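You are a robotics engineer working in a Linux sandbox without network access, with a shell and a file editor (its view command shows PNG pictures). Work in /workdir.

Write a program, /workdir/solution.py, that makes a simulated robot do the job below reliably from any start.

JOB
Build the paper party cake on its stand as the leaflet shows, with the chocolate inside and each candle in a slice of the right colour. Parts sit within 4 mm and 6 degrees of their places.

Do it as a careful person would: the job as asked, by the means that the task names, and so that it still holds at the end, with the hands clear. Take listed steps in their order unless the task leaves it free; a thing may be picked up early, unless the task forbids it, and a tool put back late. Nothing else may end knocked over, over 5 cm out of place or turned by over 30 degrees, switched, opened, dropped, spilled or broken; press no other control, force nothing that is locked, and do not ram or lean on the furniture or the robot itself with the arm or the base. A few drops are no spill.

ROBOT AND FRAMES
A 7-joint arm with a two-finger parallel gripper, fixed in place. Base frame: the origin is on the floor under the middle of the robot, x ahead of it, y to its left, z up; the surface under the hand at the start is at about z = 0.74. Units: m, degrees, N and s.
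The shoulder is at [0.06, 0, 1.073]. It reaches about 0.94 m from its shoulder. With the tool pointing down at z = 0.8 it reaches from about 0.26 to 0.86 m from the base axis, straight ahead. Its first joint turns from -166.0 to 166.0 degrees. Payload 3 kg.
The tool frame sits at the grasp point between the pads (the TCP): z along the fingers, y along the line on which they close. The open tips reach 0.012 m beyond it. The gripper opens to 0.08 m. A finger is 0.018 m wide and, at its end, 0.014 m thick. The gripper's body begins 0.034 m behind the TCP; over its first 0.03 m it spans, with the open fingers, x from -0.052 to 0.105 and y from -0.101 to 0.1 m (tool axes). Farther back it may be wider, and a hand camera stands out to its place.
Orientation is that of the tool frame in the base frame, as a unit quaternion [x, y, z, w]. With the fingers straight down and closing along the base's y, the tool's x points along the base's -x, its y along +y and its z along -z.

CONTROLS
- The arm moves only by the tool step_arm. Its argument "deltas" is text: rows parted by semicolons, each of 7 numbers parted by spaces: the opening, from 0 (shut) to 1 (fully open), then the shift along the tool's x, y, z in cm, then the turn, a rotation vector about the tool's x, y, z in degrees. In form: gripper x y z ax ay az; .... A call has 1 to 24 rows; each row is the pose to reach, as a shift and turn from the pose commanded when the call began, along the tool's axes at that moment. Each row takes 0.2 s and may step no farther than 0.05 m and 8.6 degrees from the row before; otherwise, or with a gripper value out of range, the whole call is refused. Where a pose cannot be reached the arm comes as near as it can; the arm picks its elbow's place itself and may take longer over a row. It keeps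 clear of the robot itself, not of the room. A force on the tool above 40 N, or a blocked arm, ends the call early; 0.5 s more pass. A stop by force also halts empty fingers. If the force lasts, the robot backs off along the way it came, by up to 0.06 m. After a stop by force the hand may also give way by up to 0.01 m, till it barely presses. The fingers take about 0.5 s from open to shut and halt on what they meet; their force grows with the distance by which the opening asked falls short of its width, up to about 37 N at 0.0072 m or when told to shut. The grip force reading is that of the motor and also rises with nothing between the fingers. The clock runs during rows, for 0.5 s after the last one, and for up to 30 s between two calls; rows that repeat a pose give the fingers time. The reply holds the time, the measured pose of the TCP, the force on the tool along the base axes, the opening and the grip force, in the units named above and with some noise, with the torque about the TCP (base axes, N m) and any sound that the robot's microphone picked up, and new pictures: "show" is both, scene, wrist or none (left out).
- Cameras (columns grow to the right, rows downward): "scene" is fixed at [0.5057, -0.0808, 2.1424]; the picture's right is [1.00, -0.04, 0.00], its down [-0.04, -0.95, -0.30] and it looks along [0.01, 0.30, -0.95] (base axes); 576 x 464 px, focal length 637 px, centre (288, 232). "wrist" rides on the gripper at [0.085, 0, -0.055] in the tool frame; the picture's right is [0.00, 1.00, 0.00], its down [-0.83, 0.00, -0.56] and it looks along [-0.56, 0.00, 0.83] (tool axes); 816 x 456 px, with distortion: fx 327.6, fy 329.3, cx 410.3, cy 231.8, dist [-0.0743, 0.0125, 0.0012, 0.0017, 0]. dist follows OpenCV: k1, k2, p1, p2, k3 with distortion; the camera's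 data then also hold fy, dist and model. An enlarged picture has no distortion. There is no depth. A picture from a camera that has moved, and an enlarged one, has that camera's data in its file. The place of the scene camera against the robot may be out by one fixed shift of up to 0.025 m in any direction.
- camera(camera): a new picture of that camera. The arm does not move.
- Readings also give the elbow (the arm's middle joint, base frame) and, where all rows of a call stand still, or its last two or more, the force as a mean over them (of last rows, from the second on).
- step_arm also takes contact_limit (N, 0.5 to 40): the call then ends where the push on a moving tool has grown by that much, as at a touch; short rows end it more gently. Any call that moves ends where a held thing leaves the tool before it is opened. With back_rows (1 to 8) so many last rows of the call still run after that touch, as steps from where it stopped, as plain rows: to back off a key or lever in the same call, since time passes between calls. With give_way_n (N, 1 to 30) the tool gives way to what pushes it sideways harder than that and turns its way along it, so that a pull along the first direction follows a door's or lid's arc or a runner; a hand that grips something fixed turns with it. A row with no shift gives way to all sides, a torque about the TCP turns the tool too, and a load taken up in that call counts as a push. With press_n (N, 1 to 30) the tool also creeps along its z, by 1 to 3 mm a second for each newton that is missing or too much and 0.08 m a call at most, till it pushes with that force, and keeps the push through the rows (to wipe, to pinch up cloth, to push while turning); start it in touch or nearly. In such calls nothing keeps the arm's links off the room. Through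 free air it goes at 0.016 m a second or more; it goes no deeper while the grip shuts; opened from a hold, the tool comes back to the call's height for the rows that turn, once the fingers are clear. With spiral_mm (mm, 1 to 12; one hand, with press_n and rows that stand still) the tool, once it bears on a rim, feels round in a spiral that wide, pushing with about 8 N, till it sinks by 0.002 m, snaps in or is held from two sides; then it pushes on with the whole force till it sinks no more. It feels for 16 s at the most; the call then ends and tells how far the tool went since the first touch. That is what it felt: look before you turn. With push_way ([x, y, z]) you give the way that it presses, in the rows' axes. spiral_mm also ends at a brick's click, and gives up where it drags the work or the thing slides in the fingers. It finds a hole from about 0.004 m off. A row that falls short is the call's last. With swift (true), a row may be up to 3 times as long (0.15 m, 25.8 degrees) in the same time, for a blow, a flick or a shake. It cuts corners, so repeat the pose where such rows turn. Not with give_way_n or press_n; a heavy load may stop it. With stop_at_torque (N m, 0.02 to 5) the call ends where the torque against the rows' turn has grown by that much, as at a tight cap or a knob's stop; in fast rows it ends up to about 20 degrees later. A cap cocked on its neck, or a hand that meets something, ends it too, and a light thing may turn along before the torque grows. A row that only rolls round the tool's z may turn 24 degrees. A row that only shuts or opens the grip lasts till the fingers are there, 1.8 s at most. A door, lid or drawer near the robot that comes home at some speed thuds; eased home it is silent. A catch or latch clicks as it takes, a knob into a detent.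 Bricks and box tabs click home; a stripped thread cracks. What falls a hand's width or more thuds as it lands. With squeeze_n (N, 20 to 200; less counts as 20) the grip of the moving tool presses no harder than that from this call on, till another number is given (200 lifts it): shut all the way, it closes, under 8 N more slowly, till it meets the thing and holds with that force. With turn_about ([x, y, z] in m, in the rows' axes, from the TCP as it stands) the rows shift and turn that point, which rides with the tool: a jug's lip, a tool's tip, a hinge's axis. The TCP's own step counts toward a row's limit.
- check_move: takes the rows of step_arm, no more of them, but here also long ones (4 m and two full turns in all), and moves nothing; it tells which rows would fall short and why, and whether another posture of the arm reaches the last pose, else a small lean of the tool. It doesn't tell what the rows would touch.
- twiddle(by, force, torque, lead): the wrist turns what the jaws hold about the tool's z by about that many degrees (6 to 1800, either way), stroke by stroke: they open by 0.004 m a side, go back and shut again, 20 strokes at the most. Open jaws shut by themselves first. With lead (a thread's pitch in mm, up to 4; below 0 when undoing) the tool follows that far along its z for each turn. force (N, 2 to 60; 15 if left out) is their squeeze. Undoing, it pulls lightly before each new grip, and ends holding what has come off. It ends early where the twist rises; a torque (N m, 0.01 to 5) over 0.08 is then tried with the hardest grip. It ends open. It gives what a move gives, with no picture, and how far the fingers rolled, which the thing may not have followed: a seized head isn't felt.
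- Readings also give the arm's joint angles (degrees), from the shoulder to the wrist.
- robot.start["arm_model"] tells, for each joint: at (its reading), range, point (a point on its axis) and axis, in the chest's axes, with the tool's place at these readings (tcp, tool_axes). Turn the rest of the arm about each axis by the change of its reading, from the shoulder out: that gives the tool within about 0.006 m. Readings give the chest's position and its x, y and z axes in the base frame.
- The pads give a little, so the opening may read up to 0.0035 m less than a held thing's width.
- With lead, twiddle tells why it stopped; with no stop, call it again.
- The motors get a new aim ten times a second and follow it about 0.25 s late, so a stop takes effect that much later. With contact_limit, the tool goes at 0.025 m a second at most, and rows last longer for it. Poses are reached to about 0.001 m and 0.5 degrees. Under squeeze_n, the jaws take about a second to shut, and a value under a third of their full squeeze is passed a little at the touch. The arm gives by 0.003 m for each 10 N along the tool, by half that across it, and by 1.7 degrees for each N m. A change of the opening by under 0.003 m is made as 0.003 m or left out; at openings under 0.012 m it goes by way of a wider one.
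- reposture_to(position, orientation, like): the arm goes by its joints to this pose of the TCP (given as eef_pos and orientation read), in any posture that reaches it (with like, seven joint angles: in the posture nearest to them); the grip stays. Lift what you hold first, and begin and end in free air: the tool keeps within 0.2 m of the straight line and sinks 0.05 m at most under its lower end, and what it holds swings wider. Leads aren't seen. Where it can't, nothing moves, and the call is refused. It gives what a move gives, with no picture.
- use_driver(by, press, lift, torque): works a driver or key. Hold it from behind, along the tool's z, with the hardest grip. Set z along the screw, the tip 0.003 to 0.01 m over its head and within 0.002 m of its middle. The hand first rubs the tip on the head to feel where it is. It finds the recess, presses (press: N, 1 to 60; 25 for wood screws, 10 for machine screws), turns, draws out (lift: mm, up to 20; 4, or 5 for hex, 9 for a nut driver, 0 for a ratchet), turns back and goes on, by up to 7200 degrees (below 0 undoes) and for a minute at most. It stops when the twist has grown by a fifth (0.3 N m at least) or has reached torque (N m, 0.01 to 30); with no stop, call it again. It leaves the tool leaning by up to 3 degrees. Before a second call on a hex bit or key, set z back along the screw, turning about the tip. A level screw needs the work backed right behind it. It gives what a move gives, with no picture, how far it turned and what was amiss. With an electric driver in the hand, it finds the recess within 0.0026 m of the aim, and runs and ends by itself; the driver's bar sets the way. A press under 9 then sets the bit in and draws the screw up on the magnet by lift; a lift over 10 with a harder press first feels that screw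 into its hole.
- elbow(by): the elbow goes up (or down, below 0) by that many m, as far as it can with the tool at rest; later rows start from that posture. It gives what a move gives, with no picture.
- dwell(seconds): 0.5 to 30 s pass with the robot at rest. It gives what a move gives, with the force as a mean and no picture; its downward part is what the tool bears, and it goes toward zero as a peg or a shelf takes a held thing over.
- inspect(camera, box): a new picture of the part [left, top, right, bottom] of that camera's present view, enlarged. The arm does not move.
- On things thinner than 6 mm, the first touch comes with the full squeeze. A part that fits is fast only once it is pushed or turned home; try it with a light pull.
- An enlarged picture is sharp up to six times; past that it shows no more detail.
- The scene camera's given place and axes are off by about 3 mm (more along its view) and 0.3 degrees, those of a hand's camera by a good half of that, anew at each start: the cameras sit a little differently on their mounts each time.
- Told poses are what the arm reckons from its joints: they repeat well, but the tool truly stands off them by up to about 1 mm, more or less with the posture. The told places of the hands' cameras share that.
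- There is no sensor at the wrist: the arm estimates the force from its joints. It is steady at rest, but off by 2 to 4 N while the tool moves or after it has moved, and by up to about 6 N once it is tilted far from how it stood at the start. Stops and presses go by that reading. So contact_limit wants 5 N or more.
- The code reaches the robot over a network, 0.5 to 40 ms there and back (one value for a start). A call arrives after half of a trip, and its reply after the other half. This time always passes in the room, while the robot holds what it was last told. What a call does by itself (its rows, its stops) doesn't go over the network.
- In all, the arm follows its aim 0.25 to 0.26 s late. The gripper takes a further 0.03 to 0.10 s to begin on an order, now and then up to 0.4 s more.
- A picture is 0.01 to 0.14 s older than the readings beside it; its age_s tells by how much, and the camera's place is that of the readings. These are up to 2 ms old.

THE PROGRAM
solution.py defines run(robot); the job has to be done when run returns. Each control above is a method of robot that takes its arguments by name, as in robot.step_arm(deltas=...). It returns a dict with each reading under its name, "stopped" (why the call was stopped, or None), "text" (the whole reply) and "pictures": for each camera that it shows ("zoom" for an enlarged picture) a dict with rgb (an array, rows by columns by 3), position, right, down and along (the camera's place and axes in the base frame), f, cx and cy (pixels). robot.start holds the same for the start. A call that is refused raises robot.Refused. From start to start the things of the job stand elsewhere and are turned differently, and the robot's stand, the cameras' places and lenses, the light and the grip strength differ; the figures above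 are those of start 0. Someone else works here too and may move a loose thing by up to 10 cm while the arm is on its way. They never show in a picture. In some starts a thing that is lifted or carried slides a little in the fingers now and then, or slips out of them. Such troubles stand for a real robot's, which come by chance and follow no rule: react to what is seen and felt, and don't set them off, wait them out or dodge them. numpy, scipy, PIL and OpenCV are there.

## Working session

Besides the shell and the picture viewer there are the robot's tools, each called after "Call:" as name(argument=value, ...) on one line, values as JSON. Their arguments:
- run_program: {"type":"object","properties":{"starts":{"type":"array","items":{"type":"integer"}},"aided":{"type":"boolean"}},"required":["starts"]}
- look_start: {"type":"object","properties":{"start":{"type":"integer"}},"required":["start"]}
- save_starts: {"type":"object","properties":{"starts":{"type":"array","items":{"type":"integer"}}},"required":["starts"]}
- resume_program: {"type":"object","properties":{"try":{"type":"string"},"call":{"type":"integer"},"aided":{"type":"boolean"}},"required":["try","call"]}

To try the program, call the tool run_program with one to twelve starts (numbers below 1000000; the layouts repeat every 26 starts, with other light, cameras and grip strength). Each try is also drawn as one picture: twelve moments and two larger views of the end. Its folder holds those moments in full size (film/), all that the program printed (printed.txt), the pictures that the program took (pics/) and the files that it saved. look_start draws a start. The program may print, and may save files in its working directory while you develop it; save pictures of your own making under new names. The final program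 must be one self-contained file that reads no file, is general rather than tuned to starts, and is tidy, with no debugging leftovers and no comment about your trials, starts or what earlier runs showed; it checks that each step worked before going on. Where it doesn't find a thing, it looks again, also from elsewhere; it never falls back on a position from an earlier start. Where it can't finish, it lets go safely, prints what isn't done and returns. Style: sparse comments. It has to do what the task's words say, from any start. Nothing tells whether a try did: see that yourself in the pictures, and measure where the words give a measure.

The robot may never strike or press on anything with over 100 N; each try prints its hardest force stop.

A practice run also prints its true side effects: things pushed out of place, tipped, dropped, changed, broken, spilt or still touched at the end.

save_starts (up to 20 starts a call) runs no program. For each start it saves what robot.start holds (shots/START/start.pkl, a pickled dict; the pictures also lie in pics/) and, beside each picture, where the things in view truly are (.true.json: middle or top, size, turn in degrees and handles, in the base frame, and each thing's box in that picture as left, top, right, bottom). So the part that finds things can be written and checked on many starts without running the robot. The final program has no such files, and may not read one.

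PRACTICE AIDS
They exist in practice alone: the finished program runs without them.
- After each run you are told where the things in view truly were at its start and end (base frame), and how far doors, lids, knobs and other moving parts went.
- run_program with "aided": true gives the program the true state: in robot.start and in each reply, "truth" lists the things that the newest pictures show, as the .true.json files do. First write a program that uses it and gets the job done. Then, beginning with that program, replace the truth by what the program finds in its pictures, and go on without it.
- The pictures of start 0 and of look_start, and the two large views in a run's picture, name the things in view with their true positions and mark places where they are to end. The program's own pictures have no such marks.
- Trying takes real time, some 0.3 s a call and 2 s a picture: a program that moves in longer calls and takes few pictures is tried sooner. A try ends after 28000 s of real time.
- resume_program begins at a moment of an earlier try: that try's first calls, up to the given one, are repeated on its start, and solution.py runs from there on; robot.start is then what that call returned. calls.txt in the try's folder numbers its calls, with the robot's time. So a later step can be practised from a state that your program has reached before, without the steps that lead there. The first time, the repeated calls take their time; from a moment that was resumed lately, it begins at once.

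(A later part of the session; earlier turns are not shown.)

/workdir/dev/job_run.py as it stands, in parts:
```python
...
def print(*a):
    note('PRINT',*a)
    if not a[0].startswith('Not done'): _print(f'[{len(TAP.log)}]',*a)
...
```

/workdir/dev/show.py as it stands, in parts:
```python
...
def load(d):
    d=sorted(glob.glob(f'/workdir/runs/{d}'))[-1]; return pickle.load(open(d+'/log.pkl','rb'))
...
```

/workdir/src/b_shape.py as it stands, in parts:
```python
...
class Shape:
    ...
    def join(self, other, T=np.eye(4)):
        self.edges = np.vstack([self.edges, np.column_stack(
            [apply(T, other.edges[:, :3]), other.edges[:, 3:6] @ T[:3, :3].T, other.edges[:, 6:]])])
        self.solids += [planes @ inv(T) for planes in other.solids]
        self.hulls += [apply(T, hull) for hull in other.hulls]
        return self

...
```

```bash
cd /workdir; cat > /tmp/t21.py <<'EOF'
import pickle,sys,glob,numpy as np,re
for pat in sys.argv[1:]:
  for d in sorted(glob.glob('/workdir/runs/'+pat)):
    L=pickle.load(open(d+'/log.pkl','rb')); log=L['log']; prev=1
    ch=[(int(l[1:l.index(']')]),l.strip()) for l in open(d+'/notes.txt') if 'CHOOSE' in l]
    print(d[-12:])
    for n,(name,kw,r) in enumerate(log):
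        if name=='step_arm':
            g=float(kw['deltas'].split()[0])
            if g==0 and prev>0:
                c=[l for k,l in ch if k<=n]
                if c and 'slice' in c[-1]:
                    ser=[]
                    for a,k,q in log[n:]:
                        if a=='step_arm' and float(k['deltas'].split()[0])>0: break
                        if a=='step_arm': ser.append(f"{q['opening']*1000:.1f}/{q['grip_force']:.1f}")
                    print('  ',n+1,c[-1].split('CHOOSE')[1].replace('slice cost',''),'|',*ser[:7])
            prev=g
EOF
python3 /tmp/t21.py '013*' '016*' '020_*'; grep -n "broken" -r runs/*/printed.txt | head
```

```text
s/013_start3
   50  pink  0.4 pitch 0 w 52 tip 20.0 r 0.71 | 49.2/17.2 49.2/17.0 49.2/17.1 49.2/16.9 49.2/17.0 49.2/16.6
   67  pink  1.1 pitch 10 w 52 tip 20.0 r 0.57 | 49.3/18.2 49.2/18.1 49.2/18.2 49.2/18.4 49.2/17.7 49.2/18.7 49.3/19.0
   87  pink  3.4 pitch 20 w 52 tip 20.0 r 0.76 | 49.2/18.2 49.2/18.1 49.2/18.3 49.2/18.1 49.2/17.9 49.2/18.2
   106  brown  1.4 pitch 0 w 52 tip 20.0 r 0.68 | 49.1/16.9 49.1/16.9 49.1/16.8 49.1/17.0 49.1/17.0 49.1/16.5
   125  brown  2.6 pitch 10 w 52 tip 20.0 r 0.46 | 49.3/18.8 49.3/18.3 49.2/18.3 49.2/18.3 49.2/18.2 49.3/18.3
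   143  brown  5.2 pitch 0 w 52 tip 20.0 r 0.52 | 49.1/17.1 49.1/17.2 48.4/17.5 48.4/17.4 48.4/17.5 48.3/17.2
   160  brown  3.2 pitch 0 w 52 tip 20.0 r 0.63 | 48.4/17.3 48.4/17.7 48.4/16.8 48.4/17.2 48.4/17.1
   180  brown  3.2 pitch 0 w 52 tip 20.0 r 0.63 | 47.9/18.0 47.9/17.8 47.9/18.0 47.9/18.1 47.9/17.0 47.7/16.7
   197  brown  3.2 pitch 0 w 52 tip 20.0 r 0.63 | 47.9/17.0 47.9/17.3 47.9/17.6 47.9/16.9 47.9/17.3
   215  brown  2.5 pitch 10 w 52 tip 20.0 r 0.63 | 47.9/17.4 47.9/17.4 47.9/17.4 47.9/17.6 47.9/16.9
   231  brown  3.2 pitch 0 w 52 tip 20.0 r 0.63 | 47.9/17.2 47.9/17.3 47.9/17.6 47.9/17.2 47.9/17.0
   247  brown  3.2 pitch 0 w 52 tip 20.0 r 0.63 | 47.5/18.2 47.5/18.9 47.5/18.7 47.5/18.8 47.5/18.0
   265  brown  3.2 pitch 0 w 52 tip 20.0 r 0.63 | 47.4/18.5 47.4/18.9 47.4/19.3 47.4/18.6 47.3/18.6 47.2/17.7
s/016_start3
/020_start14
   49  pink  0.3 pitch 0 w 52 tip 20.0 r 0.71 | 47.0/16.3
/020_start15
   49  pink  0.0 pitch 0 w 52 tip 20.0 r 0.71 | 49.0/17.0 48.4/17.2 48.4/17.4 48.4/17.2 48.4/16.7 48.4/17.7
   68  pink  0.3 pitch 0 w 52 tip 20.0 r 0.72 | 49.0/17.2 47.9/17.4 47.9/18.1 47.9/17.6 47.9/17.7
   86  pink  1.0 pitch 10 w 52 tip 20.0 r 0.53 | 48.4/17.8 48.1/17.1 48.1/17.3 48.1/17.3 48.1/17.1
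   103  brown  1.9 pitch 10 w 52 tip 20.0 r 0.54 | 49.0/17.8 49.0/18.3 49.0/17.8 49.0/17.8 49.0/17.4
   120  brown  2.7 pitch 10 w 52 tip 20.0 r 0.53 | 48.3/17.9 47.3/17.1 47.3/17.1 47.3/16.6 47.3/16.6
   140  brown  36.0 pitch -20 w 63 tip 20.0 r 0.83 | 60.1/18.1 58.3/17.2 58.3/17.0 58.3/17.7 58.3/17.0 58.3/17.3 58.5/17.8
   160  brown  1.6 pitch 10 w 52 tip 20.0 r 0.56 | 48.4/16.9 48.0/17.1 48.0/17.9 48.0/17.7 48.0/17.5
/020_start16
   48  pink  0.3 pitch 0 w 52 tip 20.0 r 0.78 | 48.6/17.0 47.4/17.3 46.8/17.3 46.8/17.2 46.8/17.0
   66  pink  0.5 pitch 10 w 52 tip 20.0 r 0.57 | 48.2/17.5 47.8/17.2 47.8/17.8 47.8/17.4 47.8/17.1
   83  pink  1.2 pitch 20 w 52 tip 20.0 r 0.53 | 46.8/17.9
   104  pink  1.2 pitch 20 w 52 tip 20.0 r 0.53 | 46.2/17.2
   113  pink  1.2 pitch 20 w 52 tip 20.0 r 0.53 | 45.6/17.5
   122  pink  1.2 pitch 20 w 52 tip 20.0 r 0.53 | 45.6/17.8
   131  pink  1.2 pitch 20 w 52 tip 20.0 r 0.53 | 45.6/17.3
   140  pink  1.2 pitch 20 w 52 tip 20.0 r 0.53 | 45.6/17.7
/020_start18
   50  pink  0.4 pitch 0 w 52 tip 20.0 r 0.76 | 47.5/16.7
   59  pink  0.4 pitch 0 w 52 tip 20.0 r 0.76 | 45.5/17.1
/020_start19
   48  pink  0.3 pitch 0 w 52 tip 20.0 r 0.74 | 48.6/16.9 48.6/17.7 48.3/16.8 48.3/16.7 48.3/16.2
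   66  pink  0.5 pitch 0 w 52 tip 20.0 r 0.67 | 46.8/19.3
   117  pink  0.7 pitch 10 w 52 tip 20.0 r 0.81 | 46.5/16.9
   192  pink  0.4 pitch 0 w 52 tip 20.0 r 0.67 | 44.4/17.3
/020_start20
   47  pink  0.4 pitch 0 w 52 tip 20.0 r 0.76 | 48.3/15.4 48.3/15.1 48.3/15.7 48.3/14.9 48.2/14.7
   64  pink  0.4 pitch 0 w 52 tip 20.0 r 0.65 | 49.0/15.4 49.0/15.5 49.0/15.7 49.0/15.5 49.0/15.3 49.1/15.0
   84  pink  4.3 pitch -20 w 52 tip 20.0 r 0.85 | 48.8/15.0 48.8/15.1 48.8/14.1 48.8/15.0 48.8/14.5
   103  brown  1.4 pitch 0 w 52 tip 20.0 r 0.74 | 48.6/15.7 48.6/15.9 48.6/15.9 48.6/15.6 48.6/15.1 48.6/15.8
   121  brown  2.1 pitch 10 w 52 tip 20.0 r 0.52 | 48.8/14.6 48.8/14.4 48.8/14.8 48.8/14.2 48.8/14.9 48.8/14.3
   140  brown  2.3 pitch 10 w 52 tip 20.0 r 0.54 | 47.9/14.2 47.9/14.8 47.9/14.2 47.9/13.5 47.9/14.4 47.9/14.0 47.8/14.7
```

```bash
cd /workdir; cat > /tmp/t22.py <<'EOF'
import pickle,sys,glob,numpy as np,re
for pat in sys.argv[1:]:
  for d in sorted(glob.glob('/workdir/runs/'+pat)):
    L=pickle.load(open(d+'/log.pkl','rb')); log=L['log']; prev=1; po=80; pc=0; out=[]
    print(d[-12:])
    for n,(name,kw,r) in enumerate(log):
        if name=='step_arm':
            gs=[float(x.split()[0]) for x in kw['deltas'].split(';')]; g=gs[-1]
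            if g!=prev and g<prev and g>0 and 44<g*80<64 and (r['grip_force']>1 or g*80<51.6):
                out.append(f"[{n+1}] {po:.1f}>({g*80:.2f}){r['opening']*1000:.1f}/{r['grip_force']:.1f}N {r['clock']-pc:.1f}s"+('' if 'squeeze_n' in kw else ' nosq'))
            prev=g
        if 'opening' in r: po=r['opening']*1000; pc=r['clock']
    for k in range(0,len(out),4): print('  ',' | '.join(out[k:k+4]))
EOF
python3 /tmp/t22.py '012*' '014*' '015*' '017*' '018*' '019*'
```

```text
s/012_start3
   [216] 64.3>(46.00)46.2/0.0N 1.3sTraceback (most recent call last):
  File "/tmp/t22.py", line 4, in <module>
    L=pickle.load(open(d+'/log.pkl','rb')); log=L['log']; prev=1; po=80; pc=0; out=[]
                  ~~~~^^^^^^^^^^^^^^^^^^^
FileNotFoundError: [Errno 2] No such file or directory: '/workdir/runs/014_start3/log.pkl'
```

```bash
cd /workdir; ls runs/014_start3 runs/016_start3 runs/018_start3 runs/019_start9; python3 /tmp/t22.py '015*' '016*' '017*'; for d in 014_start3 018_start3 019_start9; do echo $d; tail -25 runs/$d/solution.py | head -40; head -c 2500 runs/$d/printed.txt; done
```

```text
runs/014_start3:
calls.txt
film
film.png
pics
printed.txt
solution.py

runs/016_start3:
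calls.txt
film
film.png
log.pkl
notes.txt
pics
printed.txt
solution.py
world.pkl

runs/018_start3:
calls.txt
film
film.png
pics
printed.txt
solution.py

runs/019_start9:
calls.txt
film
film.png
pics
printed.txt
solution.py
014_start3
def run(robot):
    def go(w,z=0,n=2,**k):
        r=robot.step_arm(deltas=';'.join([f'{w/80:.4f} 0 0 {z} 0 0 0']*n),**k); return f"{r['opening']*1000:.1f}/{r['grip_force']:.1f}"
    for sq in (20,200):
        for w in (52,51.5,51,50.5,50,49.5):
            go(61.5,squeeze_n=sq); a=go(w); b=go(w,-1); c=go(w,0,6); d=go(w,1)
            print(sq,w,a,b,c,d)
    go(61.5); robot.camera(camera='wrist')
20 52 51.9/0.0 51.9/0.1 51.9/0.1 51.9/0.1
20 51.5 51.9/0.1 51.9/0.1 51.9/0.0 51.9/0.1
20 51 51.9/0.2 51.9/0.0 51.9/0.0 51.9/0.6
20 50.5 51.9/0.1 51.9/0.0 51.9/0.0 51.9/0.1
20 50 50.7/5.0 50.7/4.7 50.7/4.7 50.7/4.4
20 49.5 50.4/6.5 50.4/7.5 50.4/7.1 50.4/7.0
200 52 52.4/0.0 52.4/0.1 52.4/0.1 52.4/0.0
200 51.5 51.5/0.1 51.5/0.0 51.5/0.4 51.5/0.3
200 51 51.2/2.2 51.2/2.1 51.2/2.3 51.2/2.5
200 50.5 50.9/3.3 50.9/3.4 50.9/3.8 50.9/3.2
200 50 50.9/4.3 50.9/4.2 50.9/4.0 50.9/4.4
200 49.5 45.6/23.3 49.2/0.1 49.2/0.1 49.2/0.1
018_start3
def run(robot):
    def go(w,z=0,n=2,**k):
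        r=robot.step_arm(deltas=';'.join([f'{w/80:.5f} 0 0 {z} 0 0 0']*n),squeeze_n=20,**k); return r['opening']*1000,r['grip_force']
    f=lambda r:f'{r[0]:.1f}/{r[1]:.0f}'
    for more in (0,0,0,0,0.6,0.6,0.6,1.2,1.2,1.2,1.6,1.6,1.6,0,0,0):
        go(57); a=go(0); w=a[0]+more
        print(more,f(a),f(go(w)),f(go(w,-1)),f(go(w,0,8)),f(go(w,1)),end=' | ')
    print(); go(61.5)
0 49.0/17 50.0/5 50.0/5 50.0/4 50.0/5 | 0 48.5/18 49.6/5 49.6/5 49.6/5 49.6/5 | 0 48.2/18 49.4/5 49.4/5 49.4/4 49.4/5 | 0 48.0/18 49.2/4 49.2/5 49.2/5 49.2/5 | 0.6 47.9/18 45.5/27 49.0/0 49.0/0 49.0/0 | 0.6 44.7/19 43.1/30 45.5/0 45.5/0 45.5/0 | 0.6 42.3/19 41.3/32 40.1/28 40.1/28 40.1/29 | 1.2 40.5/19 41.9/1 41.9/1 41.9/2 41.9/1 | 1.2 40.5/19 41.9/1 41.9/2 41.9/2 41.9/2 | 1.2 40.5/19 41.9/2 41.9/2 41.9/2 41.9/2 | 1.6 40.5/19 42.5/0 42.5/0 42.5/0 42.5/0 | 1.6 40.6/17 42.6/0 42.6/0 42.6/0 42.6/0 | 1.6 40.5/19 42.3/0 42.3/0 42.3/0 42.3/0 | 0 40.5/19 41.6/5 41.6/4 41.6/4 41.5/4 | 0 40.5/19 41.6/4 41.6/4 41.6/4 41.6/4 | 0 40.5/19 41.6/4 41.6/4 41.6/4 41.6/4 | 
019_start9
def run(robot):
    def go(w,z=0,n=2,**k):
        r=robot.step_arm(deltas=';'.join([f'{w/80:.5f} 0 0 {z} 0 0 0']*n),squeeze_n=20,**k); return r['opening']*1000,r['grip_force']
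    f=lambda r:f'{r[0]:.1f}/{r[1]:.0f}'
    for more in (-0.3,-0.3,-0.3,-0.3,-0.3,-0.6,-0.6,-0.6,-1,-1,-1,-0.3,-0.3,-0.3,-0.3,-0.3,0.1,0.1,0.2,0.2):
        go(61.5); a=go(0); w=a[0]+more
        print(more,f(a),f(go(w)),f(go(w,0,5)),end=' | ')
    print(); go(61.5)
-0.3 49.6/17 49.3/0 49.3/0 | -0.3 45.8/17 45.8/0 45.8/0 | -0.3 43.2/17 40.9/34 40.9/34 | -0.3 41.5/17 39.4/36 39.4/36 | -0.3 40.0/17 38.6/38 38.6/38 | -0.6 39.1/18 39.7/7 39.7/8 | -0.6 39.1/17 39.7/7 39.7/8 | -0.6 39.1/18 39.7/7 39.7/7 | -1 39.1/18 39.7/7 39.7/7 | -1 39.1/18 39.7/7 39.7/8 | -1 39.1/17 39.7/7 39.7/7 | -0.3 39.1/17 37.7/39 37.7/39 | -0.3 38.3/17 39.7/0 38.9/3 | -0.3 37.7/17 36.8/41 36.8/40 | -0.3 37.4/17 36.5/40 36.5/41 | -0.3 37.1/17 38.6/0 37.7/8 | 0.1 37.1/17 38.0/4 38.0/4 | 0.1 37.1/17 38.9/0 36.5/40 | 0.2 37.1/17 38.9/0 38.9/0 | 0.2 37.1/18 38.0/5 38.0/4 | Traceback (most recent call last):
  File "/tmp/t22.py", line 4, in <module>
    L=pickle.load(open(d+'/log.pkl','rb')); log=L['log']; prev=1; po=80; pc=0; out=[]
                  ~~~~^^^^^^^^^^^^^^^^^^^
FileNotFoundError: [Errno 2] No such file or directory: '/workdir/runs/015_start3/log.pkl'
```

```bash
cd /workdir; python3 /tmp/t22.py '016*' '017*'; tail -12 runs/015_start3/solution.py; head -c 3000 runs/015_start3/printed.txt; grep -h pinch runs/016_start3/notes.txt runs/017_*/notes.txt | awk '{printf "%s %s %s %s | ", $1,$3,$5,$6}'
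```

```text
s/016_start3
   [51] 57.0>(50.65)52.0/0.1N 1.2s | [53] 56.0>(50.65)50.4/7.4N 1.1s | [74] 56.4>(50.65)50.3/7.6N 0.9s | [94] 56.3>(50.65)50.3/8.1N 1.3s
   [115] 56.3>(50.65)50.4/7.9N 1.0s | [134] 56.4>(50.65)50.4/7.9N 1.0s | [154] 56.4>(50.65)50.3/7.5N 1.0s | [177] 62.4>(56.55)57.2/2.3N 1.1s
   [179] 62.1>(56.55)55.9/36.9N 1.2s | [256] 62.0>(57.15)57.5/2.1N 1.1s | [258] 62.5>(56.94)56.4/7.0N 1.3s | [271] 64.3>(46.00)46.4/0.1N 1.5s
s/017_start1
   [51] 56.1>(50.65)50.5/6.8N 1.3s | [72] 55.5>(50.65)51.2/1.8N 1.2s | [74] 56.1>(50.59)51.2/3.3N 1.2s | [93] 67.9>(62.45)62.6/2.6N 1.1s
   [95] 67.6>(62.10)62.6/2.9N 1.1s | [114] 56.4>(50.65)51.2/2.4N 0.9s | [116] 56.1>(50.65)50.5/6.8N 1.0s | [134] 55.5>(50.65)51.2/2.2N 1.1s
   [136] 56.1>(50.65)51.2/3.1N 0.9s | [158] 56.1>(50.65)48.0/24.7N 0.9s | [219] 62.3>(56.47)56.7/1.7N 1.0s | [221] 61.7>(56.02)56.4/2.8N 1.1s
   [237] 64.5>(46.00)46.8/0.1N 1.3s
s/017_start3
   [53] 57.0>(50.65)52.0/0.2N 1.2s | [55] 56.0>(50.65)50.4/7.8N 1.1s | [76] 56.4>(50.65)50.2/7.1N 1.0s | [96] 56.2>(50.65)50.3/8.0N 0.9s
   [117] 56.3>(50.65)50.4/8.4N 1.0s | [138] 56.4>(50.65)50.3/8.0N 1.0s | [158] 56.4>(50.65)50.3/7.2N 1.1s | [219] 62.1>(57.15)57.5/1.5N 0.9s
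   [221] 62.5>(56.80)56.4/7.0N 1.1s | [234] 64.5>(46.00)46.5/0.1N 1.4s
s/017_start7
   [48] 56.0>(50.65)50.3/6.4N 0.9s | [70] 56.3>(50.65)51.0/2.0N 0.9s | [72] 56.0>(50.42)51.0/3.3N 0.9s | [91] 56.0>(50.65)50.3/6.6N 1.3s
   [113] 56.3>(50.65)51.0/2.6N 1.1s | [115] 56.0>(50.50)51.0/3.4N 1.1s | [138] 56.0>(50.65)50.3/6.0N 1.3s | [157] 56.3>(50.65)51.0/2.2N 1.1s
   [159] 56.0>(50.45)51.0/0.0N 1.4s | [161] 56.0>(50.15)50.0/0.0N 1.1s | [163] 55.0>(49.15)49.0/0.2N 0.9s | [165] 54.0>(48.18)48.3/0.9N 1.1s
   [167] 53.2>(47.57)48.0/2.2N 1.1s
s/017_start9
   [48] 56.0>(50.65)51.9/0.2N 1.1s | [50] 56.0>(50.65)51.9/0.1N 0.9s | [52] 56.0>(50.65)51.9/0.0N 1.2s | [54] 56.0>(50.65)51.9/0.2N 1.1s
   [56] 56.0>(50.65)51.9/0.1N 0.9s | [58] 56.0>(50.65)50.2/8.8N 1.4s | [79] 56.3>(50.65)52.2/0.0N 0.9s | [81] 56.3>(50.65)51.0/2.6N 1.2s
   [83] 56.0>(50.50)51.9/0.1N 1.1s | [85] 56.0>(50.50)51.9/0.0N 0.9s | [87] 56.0>(50.50)51.9/0.1N 1.2s | [89] 56.0>(50.50)51.9/0.1N 1.2s
   [99] 54.8>(50.65)50.2/8.6N 1.3s | [126] 68.1>(62.45)62.6/1.9N 1.1s | [130] 67.6>(62.01)62.3/3.5N 1.2s | [153] 57.4>(50.65)51.0/2.7N 1.1s
   [155] 56.0>(50.51)51.9/0.2N 1.2s | [157] 56.0>(50.51)51.9/0.0N 1.1s | [159] 56.0>(50.51)51.9/0.0N 0.9s | [161] 56.0>(50.51)50.2/8.5N 1.4s
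   [180] 56.0>(50.65)52.2/0.0N 1.1s | [182] 56.0>(50.65)50.2/7.6N 1.3s | [200] 57.1>(50.65)50.8/3.3N 1.6s | [262] 64.1>(57.15)57.4/1.4N 0.9s
   [284] 61.5>(56.56)57.1/1.9N 1.1s | [302] 62.9>(57.15)56.8/3.2N 1.6s | [315] 63.8>(46.00)45.2/0.0N 2.1s
        a=go(61.5)[0]; b=go(w)[0]; out.append(f'{a:.1f}:{w}>{b:.1f}')
    print('air',*out); out=[]
    for d in (3,3.2,3.5,3.8,4.3,4.6,5.4):
        a=go(61.5)[0]; b=go(a-d)[0]; out.append(f'{a:.1f}-{d}>{b-a:.1f}')
    print('air',*out)
    go(61.5); go(61.5,4)
    for o in (61.5,55.5):
        out=[]
        for w in (51.2,50.9,50.6,50.3,50,49.8,49.6,49.4,49.2,49,48.5)[:11 if o<60 else 7]:
            a=go(o)[0]; b,f=go(w); c,g=go(w,0,5); out.append(f'{a:.1f}:{w}>{b:.1f}/{f:.1f}'+(f'({c:.1f}/{g:.1f})' if abs(b-c)>.15 else ''))
        print(*out)
    go(61.5)
air 62.0:52>51.9 61.9:51.6>51.9 61.9:51.2>51.9 61.9:50.8>51.9 61.9:50.4>51.9 61.9:50>49.0 61.9:49.6>49.9
air 61.9-3>-3.1 61.9-3.2>-3.1 61.9-3.5>-3.1 61.9-3.8>-4.0 61.9-4.3>-4.0 61.9-4.6>-5.0 61.9-5.4>-5.0
61.9:51.2>51.8/0.1 61.8:50.9>50.8/4.6 61.8:50.6>51.8/0.0 61.8:50.3>51.8/0.0 61.8:50>51.7/0.1 61.7:49.8>50.7/5.0 61.7:49.6>50.8/4.5
55.7:51.2>51.2/1.6 55.2:50.9>50.3/7.1 55.3:50.6>51.0/2.8 55.0:50.3>50.9/3.4 55.9:50>50.9/3.2 55.9:49.8>50.7/4.8 55.7:49.6>49.5/0.0 55.5:49.4>50.5/0.1 55.5:49.2>49.6/0.1 55.5:49>50.6/0.1 55.5:48.5>47.6/0.1
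[53] True 2 50.4/7.4N | [74] True 1 50.3/7.6N | [94] True 1 50.3/8.1N | [115] True 1 50.4/7.9N | [134] True 1 50.4/7.9N | [154] True 1 50.3/7.5N | [179] True 4 55.9/36.9N | [223] False 8 27.9/0.0N | [235] True 2 26.0/37.9N | [258] True 3 56.4/7.0N | [279] True 2 35.1/9.6N | [51] True 1 50.5/6.8N | [74] True 2 51.2/3.3N | [95] True 2 62.6/2.9N | [116] True 2 50.5/6.8N | [136] True 2 51.2/3.1N | [158] True 1 48.0/24.7N | [221] True 3 56.4/2.8N | [55] True 2 50.4/7.8N | [76] True 1 50.2/7.1N | [96] True 1 50.3/8.0N | [117] True 1 50.4/8.4N | [138] True 1 50.3/8.0N | [158] True 1 50.3/7.2N | [221] True 3 56.4/7.0N | [48] True 1 50.3/6.4N | [72] True 2 51.0/3.3N | [91] True 1 50.3/6.6N | [115] True 2 51.0/3.4N | [138] True 1 50.3/6.0N | [167] False 6 48.0/2.2N | [58] True 6 50.2/8.8N | [89] False 6 51.9/0.1N | [99] True 1 50.2/8.6N | [130] True 6 62.3/3.5N | [161] True 5 50.2/8.5N | [182] True 2 50.2/7.6N | [200] True 1 50.8/3.3N | [272] False 6 58.3/0.2N | [292] False 6 58.0/0.0N | [302] True 1 56.8/3.2N | 
```

```bash
cd /workdir; cat > solution.py <<'EOF'
import pickle
from collections import Counter
def run(robot):
    log=[]; st={'z':1,'t':0}
    def go(w,moving=False,n=1,**k):
        z=0
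        if moving: st['z']*=-1; z=0.3*st['z']
        r=robot.step_arm(deltas=';'.join([f'{w/80:.5f} 0 0 {z} 0 0 0']*n),**k)
        dt=r['clock']-st['t']; st['t']=r['clock']
        log.append((w,moving,r['opening']*1000,r['grip_force'],dt)); return r['opening']*1000,dt
    go(60,n=3,squeeze_n=20)
    for d in (2,3,5,9):
        out=[]
        for i in range(60):
            a,_=go(56,n=3)
            b,dt=go(a-d,True)
            c,_=go(a-d,True)
            out.append((round((a-b)*2)/2,round((a-c)*2)/2))
        print(d,sorted(Counter(out).items()),dt)
    pickle.dump(log,open('log.pkl','wb'))
EOF
```

```text
(no output)
```

Call:
run_program(starts=[1])

```text
start 1: the program ran to its end; ended at 716 s after 721 calls; force stops 0; side effects: none; picture: runs/021_start1/film.png
truly, at the start (base frame, m): cake slice box middle [0.487, 0.515, 0.768], turned -45.0 degrees; paper candle middle [0.693, 0.304, 0.782], turned -45.0 degrees; cake slice box middle [0.217, 0.447, 0.768], turned -168.0 degrees; paper candle middle [0.725, 0.272, 0.782], turned -45.0 degrees; cake slice box middle [0.27, 0.552, 0.768], turned 69.0 degrees; paper candle middle [0.686, 0.233, 0.782], turned -45.0 degrees; cake slice box middle [0.427, 0.455, 0.768], turned -45.0 degrees; paper candle middle [0.757, 0.24, 0.782], turned -45.0 degrees; cake slice box middle [0.317, 0.378, 0.768], turned -139.0 degrees; paper candle middle [0.654, 0.265, 0.782], turned -45.0 degrees; cake slice box middle [0.484, 0.67, 0.759], turned -170.0 degrees; paper candle middle [0.718, 0.202, 0.782], turned -45.0 degrees; round tier box middle [0.344, 0.305, 0.771], turned 43.0 degrees; foil-wrapped chocolate middle [0.783, 0.214, 0.758], turned 76.0 degrees; round tier lid middle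 [0.701, 0.095, 0.761], turned 3.0 degrees; small top tier middle [0.619, 0.062, 0.761], turned 14.0 degrees
truly, at the end (base frame, m): cake slice box middle [0.487, 0.515, 0.768], turned -45.0 degrees; paper candle middle [0.693, 0.304, 0.782], turned -45.0 degrees; cake slice box middle [0.217, 0.447, 0.768], turned -168.0 degrees; paper candle middle [0.725, 0.272, 0.782], turned -45.0 degrees; cake slice box middle [0.27, 0.552, 0.768], turned 69.0 degrees; paper candle middle [0.686, 0.233, 0.782], turned -45.0 degrees; cake slice box middle [0.427, 0.455, 0.768], turned -45.0 degrees; paper candle middle [0.757, 0.24, 0.782], turned -45.0 degrees; cake slice box middle [0.317, 0.378, 0.768], turned -139.0 degrees; paper candle middle [0.654, 0.265, 0.782], turned -45.0 degrees; cake slice box middle [0.484, 0.67, 0.759], turned -170.0 degrees; paper candle middle [0.718, 0.202, 0.782], turned -45.0 degrees; round tier box middle [0.344, 0.305, 0.771], turned 43.0 degrees; foil-wrapped chocolate middle [0.783, 0.214, 0.758], turned 76.0 degrees; round tier lid middle [0.701, 0.095, 0.761], turned 3.0 degrees; small top tier middle [0.619, 0.062, 0.761], turned 14.0 degrees
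2 [((3.0, 3.0), 60)] 1.1999999999999886
3 [((3.0, 3.0), 60)] 0.8000000000000114
5 [((5.0, 5.0), 60)] 1.2000000000000455
9 [((8.5, 8.5), 14), ((9.0, 9.0), 34), ((9.5, 9.5), 12)] 1.2999999999999545
```

```bash
cd /workdir; python3 - <<'EOF'
import pickle,numpy as np
from collections import Counter
L=pickle.load(open('runs/021_start1/log.pkl','rb'))[1:]
for k,d in enumerate((2,3,5,9)):
    part=L[k*180:(k+1)*180]
    for j,name in enumerate(('open','close','again')):
        print(d,name,sorted(Counter(round(x[4],1) for x in part[j::3]).items()), np.round(np.percentile([x[2] for x in part[j::3]],[0,50,100]),2))
print([ (round(x[0],1),round(x[2],2),round(x[3],1),round(x[4],2)) for x in L[360:372]])
EOF
head -5 runs/021_start1/calls.txt | cut -c1-300
```

```text
2 open [(1.1, 46), (1.2, 14)] [56.1 56.1 56.1]
2 close [(0.7, 15), (0.8, 18), (1.2, 10), (1.3, 17)] [53. 53. 53.]
2 again [(0.7, 49), (0.8, 11)] [53. 53. 53.]
3 open [(1.1, 28), (1.2, 32)] [56.1 56.1 56.1]
3 close [(0.7, 17), (0.8, 3), (1.2, 37), (1.3, 3)] [53. 53. 53.]
3 again [(0.7, 39), (0.8, 21)] [53. 53. 53.]
5 open [(1.1, 18), (1.2, 2), (1.3, 37), (1.5, 3)] [56.1 56.1 56.1]
5 close [(0.8, 13), (1.2, 32), (1.3, 15)] [51.2 51.2 51.2]
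5 again [(0.7, 30), (0.8, 30)] [51.2 51.2 51.2]
9 open [(1.2, 8), (1.3, 19), (1.4, 32), (1.7, 1)] [55.5 56.1 56.4]
9 close [(0.7, 23), (0.8, 9), (1.2, 21), (1.3, 7)] [46.2 47.1 47.7]
9 again [(0.7, 57), (0.8, 3)] [46.2 47.1 47.7]
[(56, 56.1, 0.1, 1.1), (51.1, 51.2, 0.1, 1.3), (51.1, 51.2, 0.1, 0.7), (56, 56.1, 0.1, 1.5), (51.1, 51.2, 0.0, 1.3), (51.1, 51.2, 0.0, 0.7), (56, 56.1, 0.0, 1.3), (51.1, 51.2, 0.1, 0.8), (51.1, 51.2, 0.0, 0.7), (56, 56.1, 0.1, 1.3), (51.1, 51.2, 0.0, 1.3), (51.1, 51.2, 0.0, 0.7)]
1 2.0 s step_arm
2 3.2 s step_arm
3 3.9 s step_arm
4 4.6 s step_arm
5 5.8 s step_arm
```

```bash
cd /workdir; cat > solution.py <<'EOF'
import pickle
from collections import Counter
def run(robot):
    log=[]; st={'t':0}
    def go(w,n=1,**k):
        r=robot.step_arm(deltas=';'.join([f'{w/80:.5f} 0 0 0 0 0 0']*n),**k)
        dt=r['clock']-st['t']; st['t']=r['clock']
        log.append((round(w,2),round(r['opening']*1000,2),round(r['grip_force'],1),round(dt,2))); return r['opening']*1000,r['grip_force']
    go(61.5,squeeze_n=20); out=[]
    for i in range(150):
        a,_=go(57)
        a,_=go(53)
        b,f=go(a-1.8)
        out.append((round(a,1),round(b,1),round(f)))
    print(sorted(Counter(out).items())); print(out[-5:])
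    go(61.5)
    pickle.dump(log,open('log.pkl','wb'))
EOF
sed -n 46,49p runs/020_start16/calls.txt
```

```text
46 60.1 s step_arm
47 60.1 s inspect
48 61.5 s step_arm
49 63.0 s step_arm
```

Call:
resume_program(try="020_start16", call=47)

```text
start 16: the program ran to its end; ended at 459 s after 452 calls; force stops 0; side effects: none; picture: runs/022_start16/film.png
truly, at the start (base frame, m): cake slice box middle [0.515, 0.237, 0.768], turned 24.0 degrees; paper candle middle [0.764, 0.304, 0.782], turned -45.0 degrees; cake slice box middle [0.402, 0.526, 0.768], turned -111.0 degrees; paper candle middle [0.795, 0.272, 0.782], turned -45.0 degrees; cake slice box middle [0.442, 0.652, 0.768], turned -39.0 degrees; paper candle middle [0.757, 0.233, 0.782], turned -45.0 degrees; cake slice box middle [0.422, 0.294, 0.768], turned -145.0 degrees; paper candle middle [0.827, 0.24, 0.782], turned -45.0 degrees; cake slice box middle [0.334, 0.413, 0.768], turned -62.0 degrees; paper candle middle [0.725, 0.265, 0.782], turned -45.0 degrees; cake slice box middle [0.494, 0.579, 0.768], turned -45.0 degrees; paper candle middle [0.788, 0.202, 0.782], turned -45.0 degrees; round tier box middle [0.572, 0.151, 0.771], turned -146.0 degrees; foil-wrapped chocolate middle [0.884, 0.184, 0.758], turned -45.0 degrees; round tier lid middle [0.675, 0.089, 0.761], turned 155.0 degrees; small top tier middle [0.857, 0.064, 0.761], turned -22.0 degrees
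truly, at the end (base frame, m): cake slice box middle [0.515, 0.237, 0.768], turned 24.0 degrees; paper candle middle [0.764, 0.304, 0.782], turned -45.0 degrees; cake slice box middle [0.402, 0.526, 0.768], turned -111.0 degrees; paper candle middle [0.795, 0.272, 0.782], turned -45.0 degrees; cake slice box middle [0.442, 0.652, 0.768], turned -39.0 degrees; paper candle middle [0.757, 0.233, 0.782], turned -45.0 degrees; cake slice box middle [0.422, 0.294, 0.768], turned -145.0 degrees; paper candle middle [0.827, 0.24, 0.782], turned -45.0 degrees; cake slice box middle [0.334, 0.413, 0.768], turned -62.0 degrees; paper candle middle [0.725, 0.265, 0.782], turned -45.0 degrees; cake slice box middle [0.494, 0.579, 0.768], turned -45.0 degrees; paper candle middle [0.788, 0.202, 0.782], turned -45.0 degrees; round tier box middle [0.572, 0.151, 0.771], turned -146.0 degrees; foil-wrapped chocolate middle [0.884, 0.184, 0.758], turned -45.0 degrees; round tier lid middle [0.675, 0.089, 0.761], turned 155.0 degrees; small top tier middle [0.857, 0.064, 0.761], turned -22.0 degrees
[((52.8, 50.8, 3), 1), ((52.8, 50.8, 4), 1), ((52.8, 52.8, 0), 147), ((53.2, 50.8, 2), 1)]
[(52.8, 52.8, 0), (52.8, 52.8, 0), (52.8, 52.8, 0), (52.8, 52.8, 0), (52.8, 52.8, 0)]
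```

```bash
cd /workdir; sed -i 's/b,f=go(a-1.8)/b,f=go(a-2.2)/; s/range(150)/range(250)/' solution.py; python3 - <<'EOF'
import pickle
L=pickle.load(open('/workdir/runs/022_start16/log.pkl','rb')); print(L[:16])
EOF
```

```text
[(61.5, 61.2, 0.0, 60.9), (57, 57.2, 0.0, 0.7), (53, 53.2, 0.0, 0.7), (51.4, 50.8, 2.4, 1.2), (57, 56.8, 0.1, 1.0), (53, 52.8, 0.1, 0.7), (51.0, 50.8, 3.4, 1.2), (57, 56.8, 0.0, 0.9), (53, 52.8, 0.1, 1.2), (51.0, 50.8, 3.9, 1.3), (57, 56.8, 0.1, 0.7), (53, 52.8, 0.0, 1.2), (51.0, 52.8, 0.1, 0.8), (57, 56.8, 0.0, 0.9), (53, 52.8, 0.0, 0.7), (51.0, 52.8, 0.1, 0.7)]
```

Call:
resume_program(try="020_start16", call=47)

```text
start 16: the program ran to its end; ended at 806 s after 752 calls; force stops 0; side effects: none; picture: runs/023_start16/film.png
truly, at the start (base frame, m): cake slice box middle [0.515, 0.237, 0.768], turned 24.0 degrees; paper candle middle [0.764, 0.304, 0.782], turned -45.0 degrees; cake slice box middle [0.402, 0.526, 0.768], turned -111.0 degrees; paper candle middle [0.795, 0.272, 0.782], turned -45.0 degrees; cake slice box middle [0.442, 0.652, 0.768], turned -39.0 degrees; paper candle middle [0.757, 0.233, 0.782], turned -45.0 degrees; cake slice box middle [0.422, 0.294, 0.768], turned -145.0 degrees; paper candle middle [0.827, 0.24, 0.782], turned -45.0 degrees; cake slice box middle [0.334, 0.413, 0.768], turned -62.0 degrees; paper candle middle [0.725, 0.265, 0.782], turned -45.0 degrees; cake slice box middle [0.494, 0.579, 0.768], turned -45.0 degrees; paper candle middle [0.788, 0.202, 0.782], turned -45.0 degrees; round tier box middle [0.572, 0.151, 0.771], turned -146.0 degrees; foil-wrapped chocolate middle [0.884, 0.184, 0.758], turned -45.0 degrees; round tier lid middle [0.675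, 0.089, 0.761], turned 155.0 degrees; small top tier middle [0.857, 0.064, 0.761], turned -22.0 degrees
truly, at the end (base frame, m): cake slice box middle [0.515, 0.237, 0.768], turned 24.0 degrees; paper candle middle [0.764, 0.304, 0.782], turned -45.0 degrees; cake slice box middle [0.402, 0.526, 0.768], turned -111.0 degrees; paper candle middle [0.796, 0.272, 0.782], turned -45.0 degrees; cake slice box middle [0.442, 0.652, 0.768], turned -39.0 degrees; paper candle middle [0.757, 0.233, 0.782], turned -45.0 degrees; cake slice box middle [0.422, 0.294, 0.768], turned -145.0 degrees; paper candle middle [0.827, 0.24, 0.782], turned -45.0 degrees; cake slice box middle [0.334, 0.413, 0.768], turned -62.0 degrees; paper candle middle [0.725, 0.265, 0.782], turned -45.0 degrees; cake slice box middle [0.494, 0.579, 0.768], turned -45.0 degrees; paper candle middle [0.788, 0.202, 0.782], turned -45.0 degrees; round tier box middle [0.572, 0.151, 0.771], turned -146.0 degrees; foil-wrapped chocolate middle [0.884, 0.184, 0.758], turned -45.0 degrees; round tier lid middle [0.675, 0.089, 0.761], turned 155.0 degrees; small top tier middle [0.857, 0.064, 0.761], turned -22.0 degrees
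[((52.4, 50.4, 4), 5), ((52.4, 50.6, 4), 3), ((52.6, 50.4, 3), 1), ((52.6, 50.4, 4), 2), ((52.6, 50.6, 3), 1), ((52.6, 50.6, 4), 23), ((52.6, 50.8, 4), 1), ((52.8, 50.6, 3), 2), ((52.8, 50.8, 3), 28), ((52.8, 50.8, 4), 182), ((52.8, 50.8, 5), 1), ((53.2, 50.8, 3), 1)]
[(52.6, 50.6, 4), (52.6, 50.6, 4), (52.6, 50.6, 4), (52.6, 50.4, 3), (52.4, 50.6, 4)]
```

```bash
cd /workdir; python3 - <<'EOF'
import pickle,itertools
L=pickle.load(open('/workdir/runs/023_start16/log.pkl','rb'))[1:]
s=[(a[1],b[1]) for a,b in zip(L[1::3],L[2::3])]
print([(k,len(list(g))) for k,g in itertools.groupby(s)][-24:])
EOF
cat > solution.py <<'EOF'
import pickle,itertools
from collections import Counter
def run(robot):
    log=[]; st={'t':0}
    def go(w,n=1,**k):
        r=robot.step_arm(deltas=';'.join([f'{w/80:.5f} 0 0 0 0 0 0']*n),**k)
        dt=r['clock']-st['t']; st['t']=r['clock']
        log.append((round(w,2),round(r['opening']*1000,2),round(r['grip_force'],1),round(dt,2))); return r['opening']*1000,r['grip_force']
    go(61.5,squeeze_n=20); out=[]
    for i in range(200):
        a,_=go(57)
        a,_=go(53)
        b,f=go(a-2.2)
        out.append((round(a,1),round(b,1),round(f)))
    print(sorted(Counter(out).items())); print(out[-5:]); out=[]
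    for i in range(60):
        a,_=go(56,2)
        b,f=go(50.5,2)
        out.append((round(a,1),round(b,1),round(f)))
        if b<49.5 or (b<51.2 and f<1): print('overshoot at',i,log[-1]); break
    print(sorted(Counter(out).items()))
    go(61.5)
    pickle.dump(log,open('log.pkl','wb'))
EOF
sed -n 44,48p runs/017_start7/calls.txt
```

```text
[((53.2, 50.8), 1), ((52.8, 50.8), 174), ((52.8, 50.6), 1), ((52.6, 50.8), 1), ((52.8, 50.8), 37), ((52.8, 50.6), 1), ((52.6, 50.6), 9), ((52.6, 50.4), 1), ((52.4, 50.4), 1), ((52.4, 50.6), 1), ((52.6, 50.6), 10), ((52.6, 50.4), 1), ((52.4, 50.4), 4), ((52.4, 50.6), 1), ((52.6, 50.6), 5), ((52.6, 50.4), 1), ((52.4, 50.6), 1)]
44 56.0 s step_arm
45 57.9 s step_arm
46 57.9 s inspect
47 59.0 s step_arm
48 59.9 s step_arm
```

Call:
resume_program(try="017_start7", call=46)

```text
start 7: the program ran to its end; ended at 657 s after 608 calls; force stops 0; side effects: none; picture: runs/024_start7/film.png
truly, at the start (base frame, m): cake slice box middle [0.487, 0.445, 0.768], turned -45.0 degrees; paper candle middle [0.693, 0.233, 0.782], turned -45.0 degrees; cake slice box middle [0.268, 0.437, 0.768], turned 84.0 degrees; paper candle middle [0.725, 0.202, 0.782], turned -45.0 degrees; cake slice box middle [0.333, 0.524, 0.768], turned 175.0 degrees; paper candle middle [0.686, 0.163, 0.782], turned -45.0 degrees; cake slice box middle [0.427, 0.384, 0.768], turned -45.0 degrees; paper candle middle [0.757, 0.17, 0.782], turned -45.0 degrees; cake slice box middle [0.238, 0.34, 0.768], turned 135.0 degrees; paper candle middle [0.654, 0.194, 0.782], turned -45.0 degrees; cake slice box middle [0.524, 0.589, 0.759], turned -11.0 degrees; paper candle middle [0.718, 0.131, 0.782], turned -45.0 degrees; round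 tier box middle [0.384, 0.248, 0.771], turned 56.0 degrees; foil-wrapped chocolate middle [0.826, 0.119, 0.758], turned -164.0 degrees; round tier lid middle [0.733, -0.006, 0.761], turned -129.0 degrees; small top tier middle [0.645, -0.059, 0.761], turned -78.0 degrees
truly, at the end (base frame, m): cake slice box middle [0.486, 0.445, 0.768], turned -45.0 degrees; paper candle middle [0.693, 0.233, 0.782], turned -45.0 degrees; cake slice box middle [0.268, 0.437, 0.768], turned 84.0 degrees; paper candle middle [0.725, 0.202, 0.782], turned -45.0 degrees; paper candle middle [0.686, 0.163, 0.782], turned -45.0 degrees; cake slice box middle [0.427, 0.384, 0.768], turned -45.0 degrees; paper candle middle [0.757, 0.17, 0.782], turned -45.0 degrees; cake slice box middle [0.238, 0.34, 0.768], turned 135.0 degrees; paper candle middle [0.654, 0.194, 0.782], turned -45.0 degrees; cake slice box middle [0.524, 0.589, 0.759], turned -11.0 degrees; paper candle middle [0.718, 0.131, 0.782], turned -45.0 degrees; round tier box middle [0.384, 0.248, 0.771], turned 56.0 degrees; foil-wrapped chocolate middle [0.826, 0.119, 0.758], turned -164.0 degrees; round tier lid middle [0.733, -0.006, 0.761], turned -129.0 degrees; small top tier middle [0.645, -0.059, 0.761], turned -78.0 degrees; star topper middle [0.767, 0.067, 0.783], turned -45.0 degrees
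[((52.7, 50.8, 3), 85), ((52.7, 50.8, 4), 113), ((53.0, 50.8, 3), 1), ((53.0, 51.0, 3), 1)]
[(52.7, 50.8, 3), (52.7, 50.8, 4), (52.7, 50.8, 4), (52.7, 50.8, 3), (52.7, 50.8, 3)]
overshoot at 2 (50.5, 50.3, 0.0, 1.8)
[((55.8, 50.3, 7), 1), ((56.0, 50.3, 0), 1), ((56.3, 51.0, 2), 1)]
```

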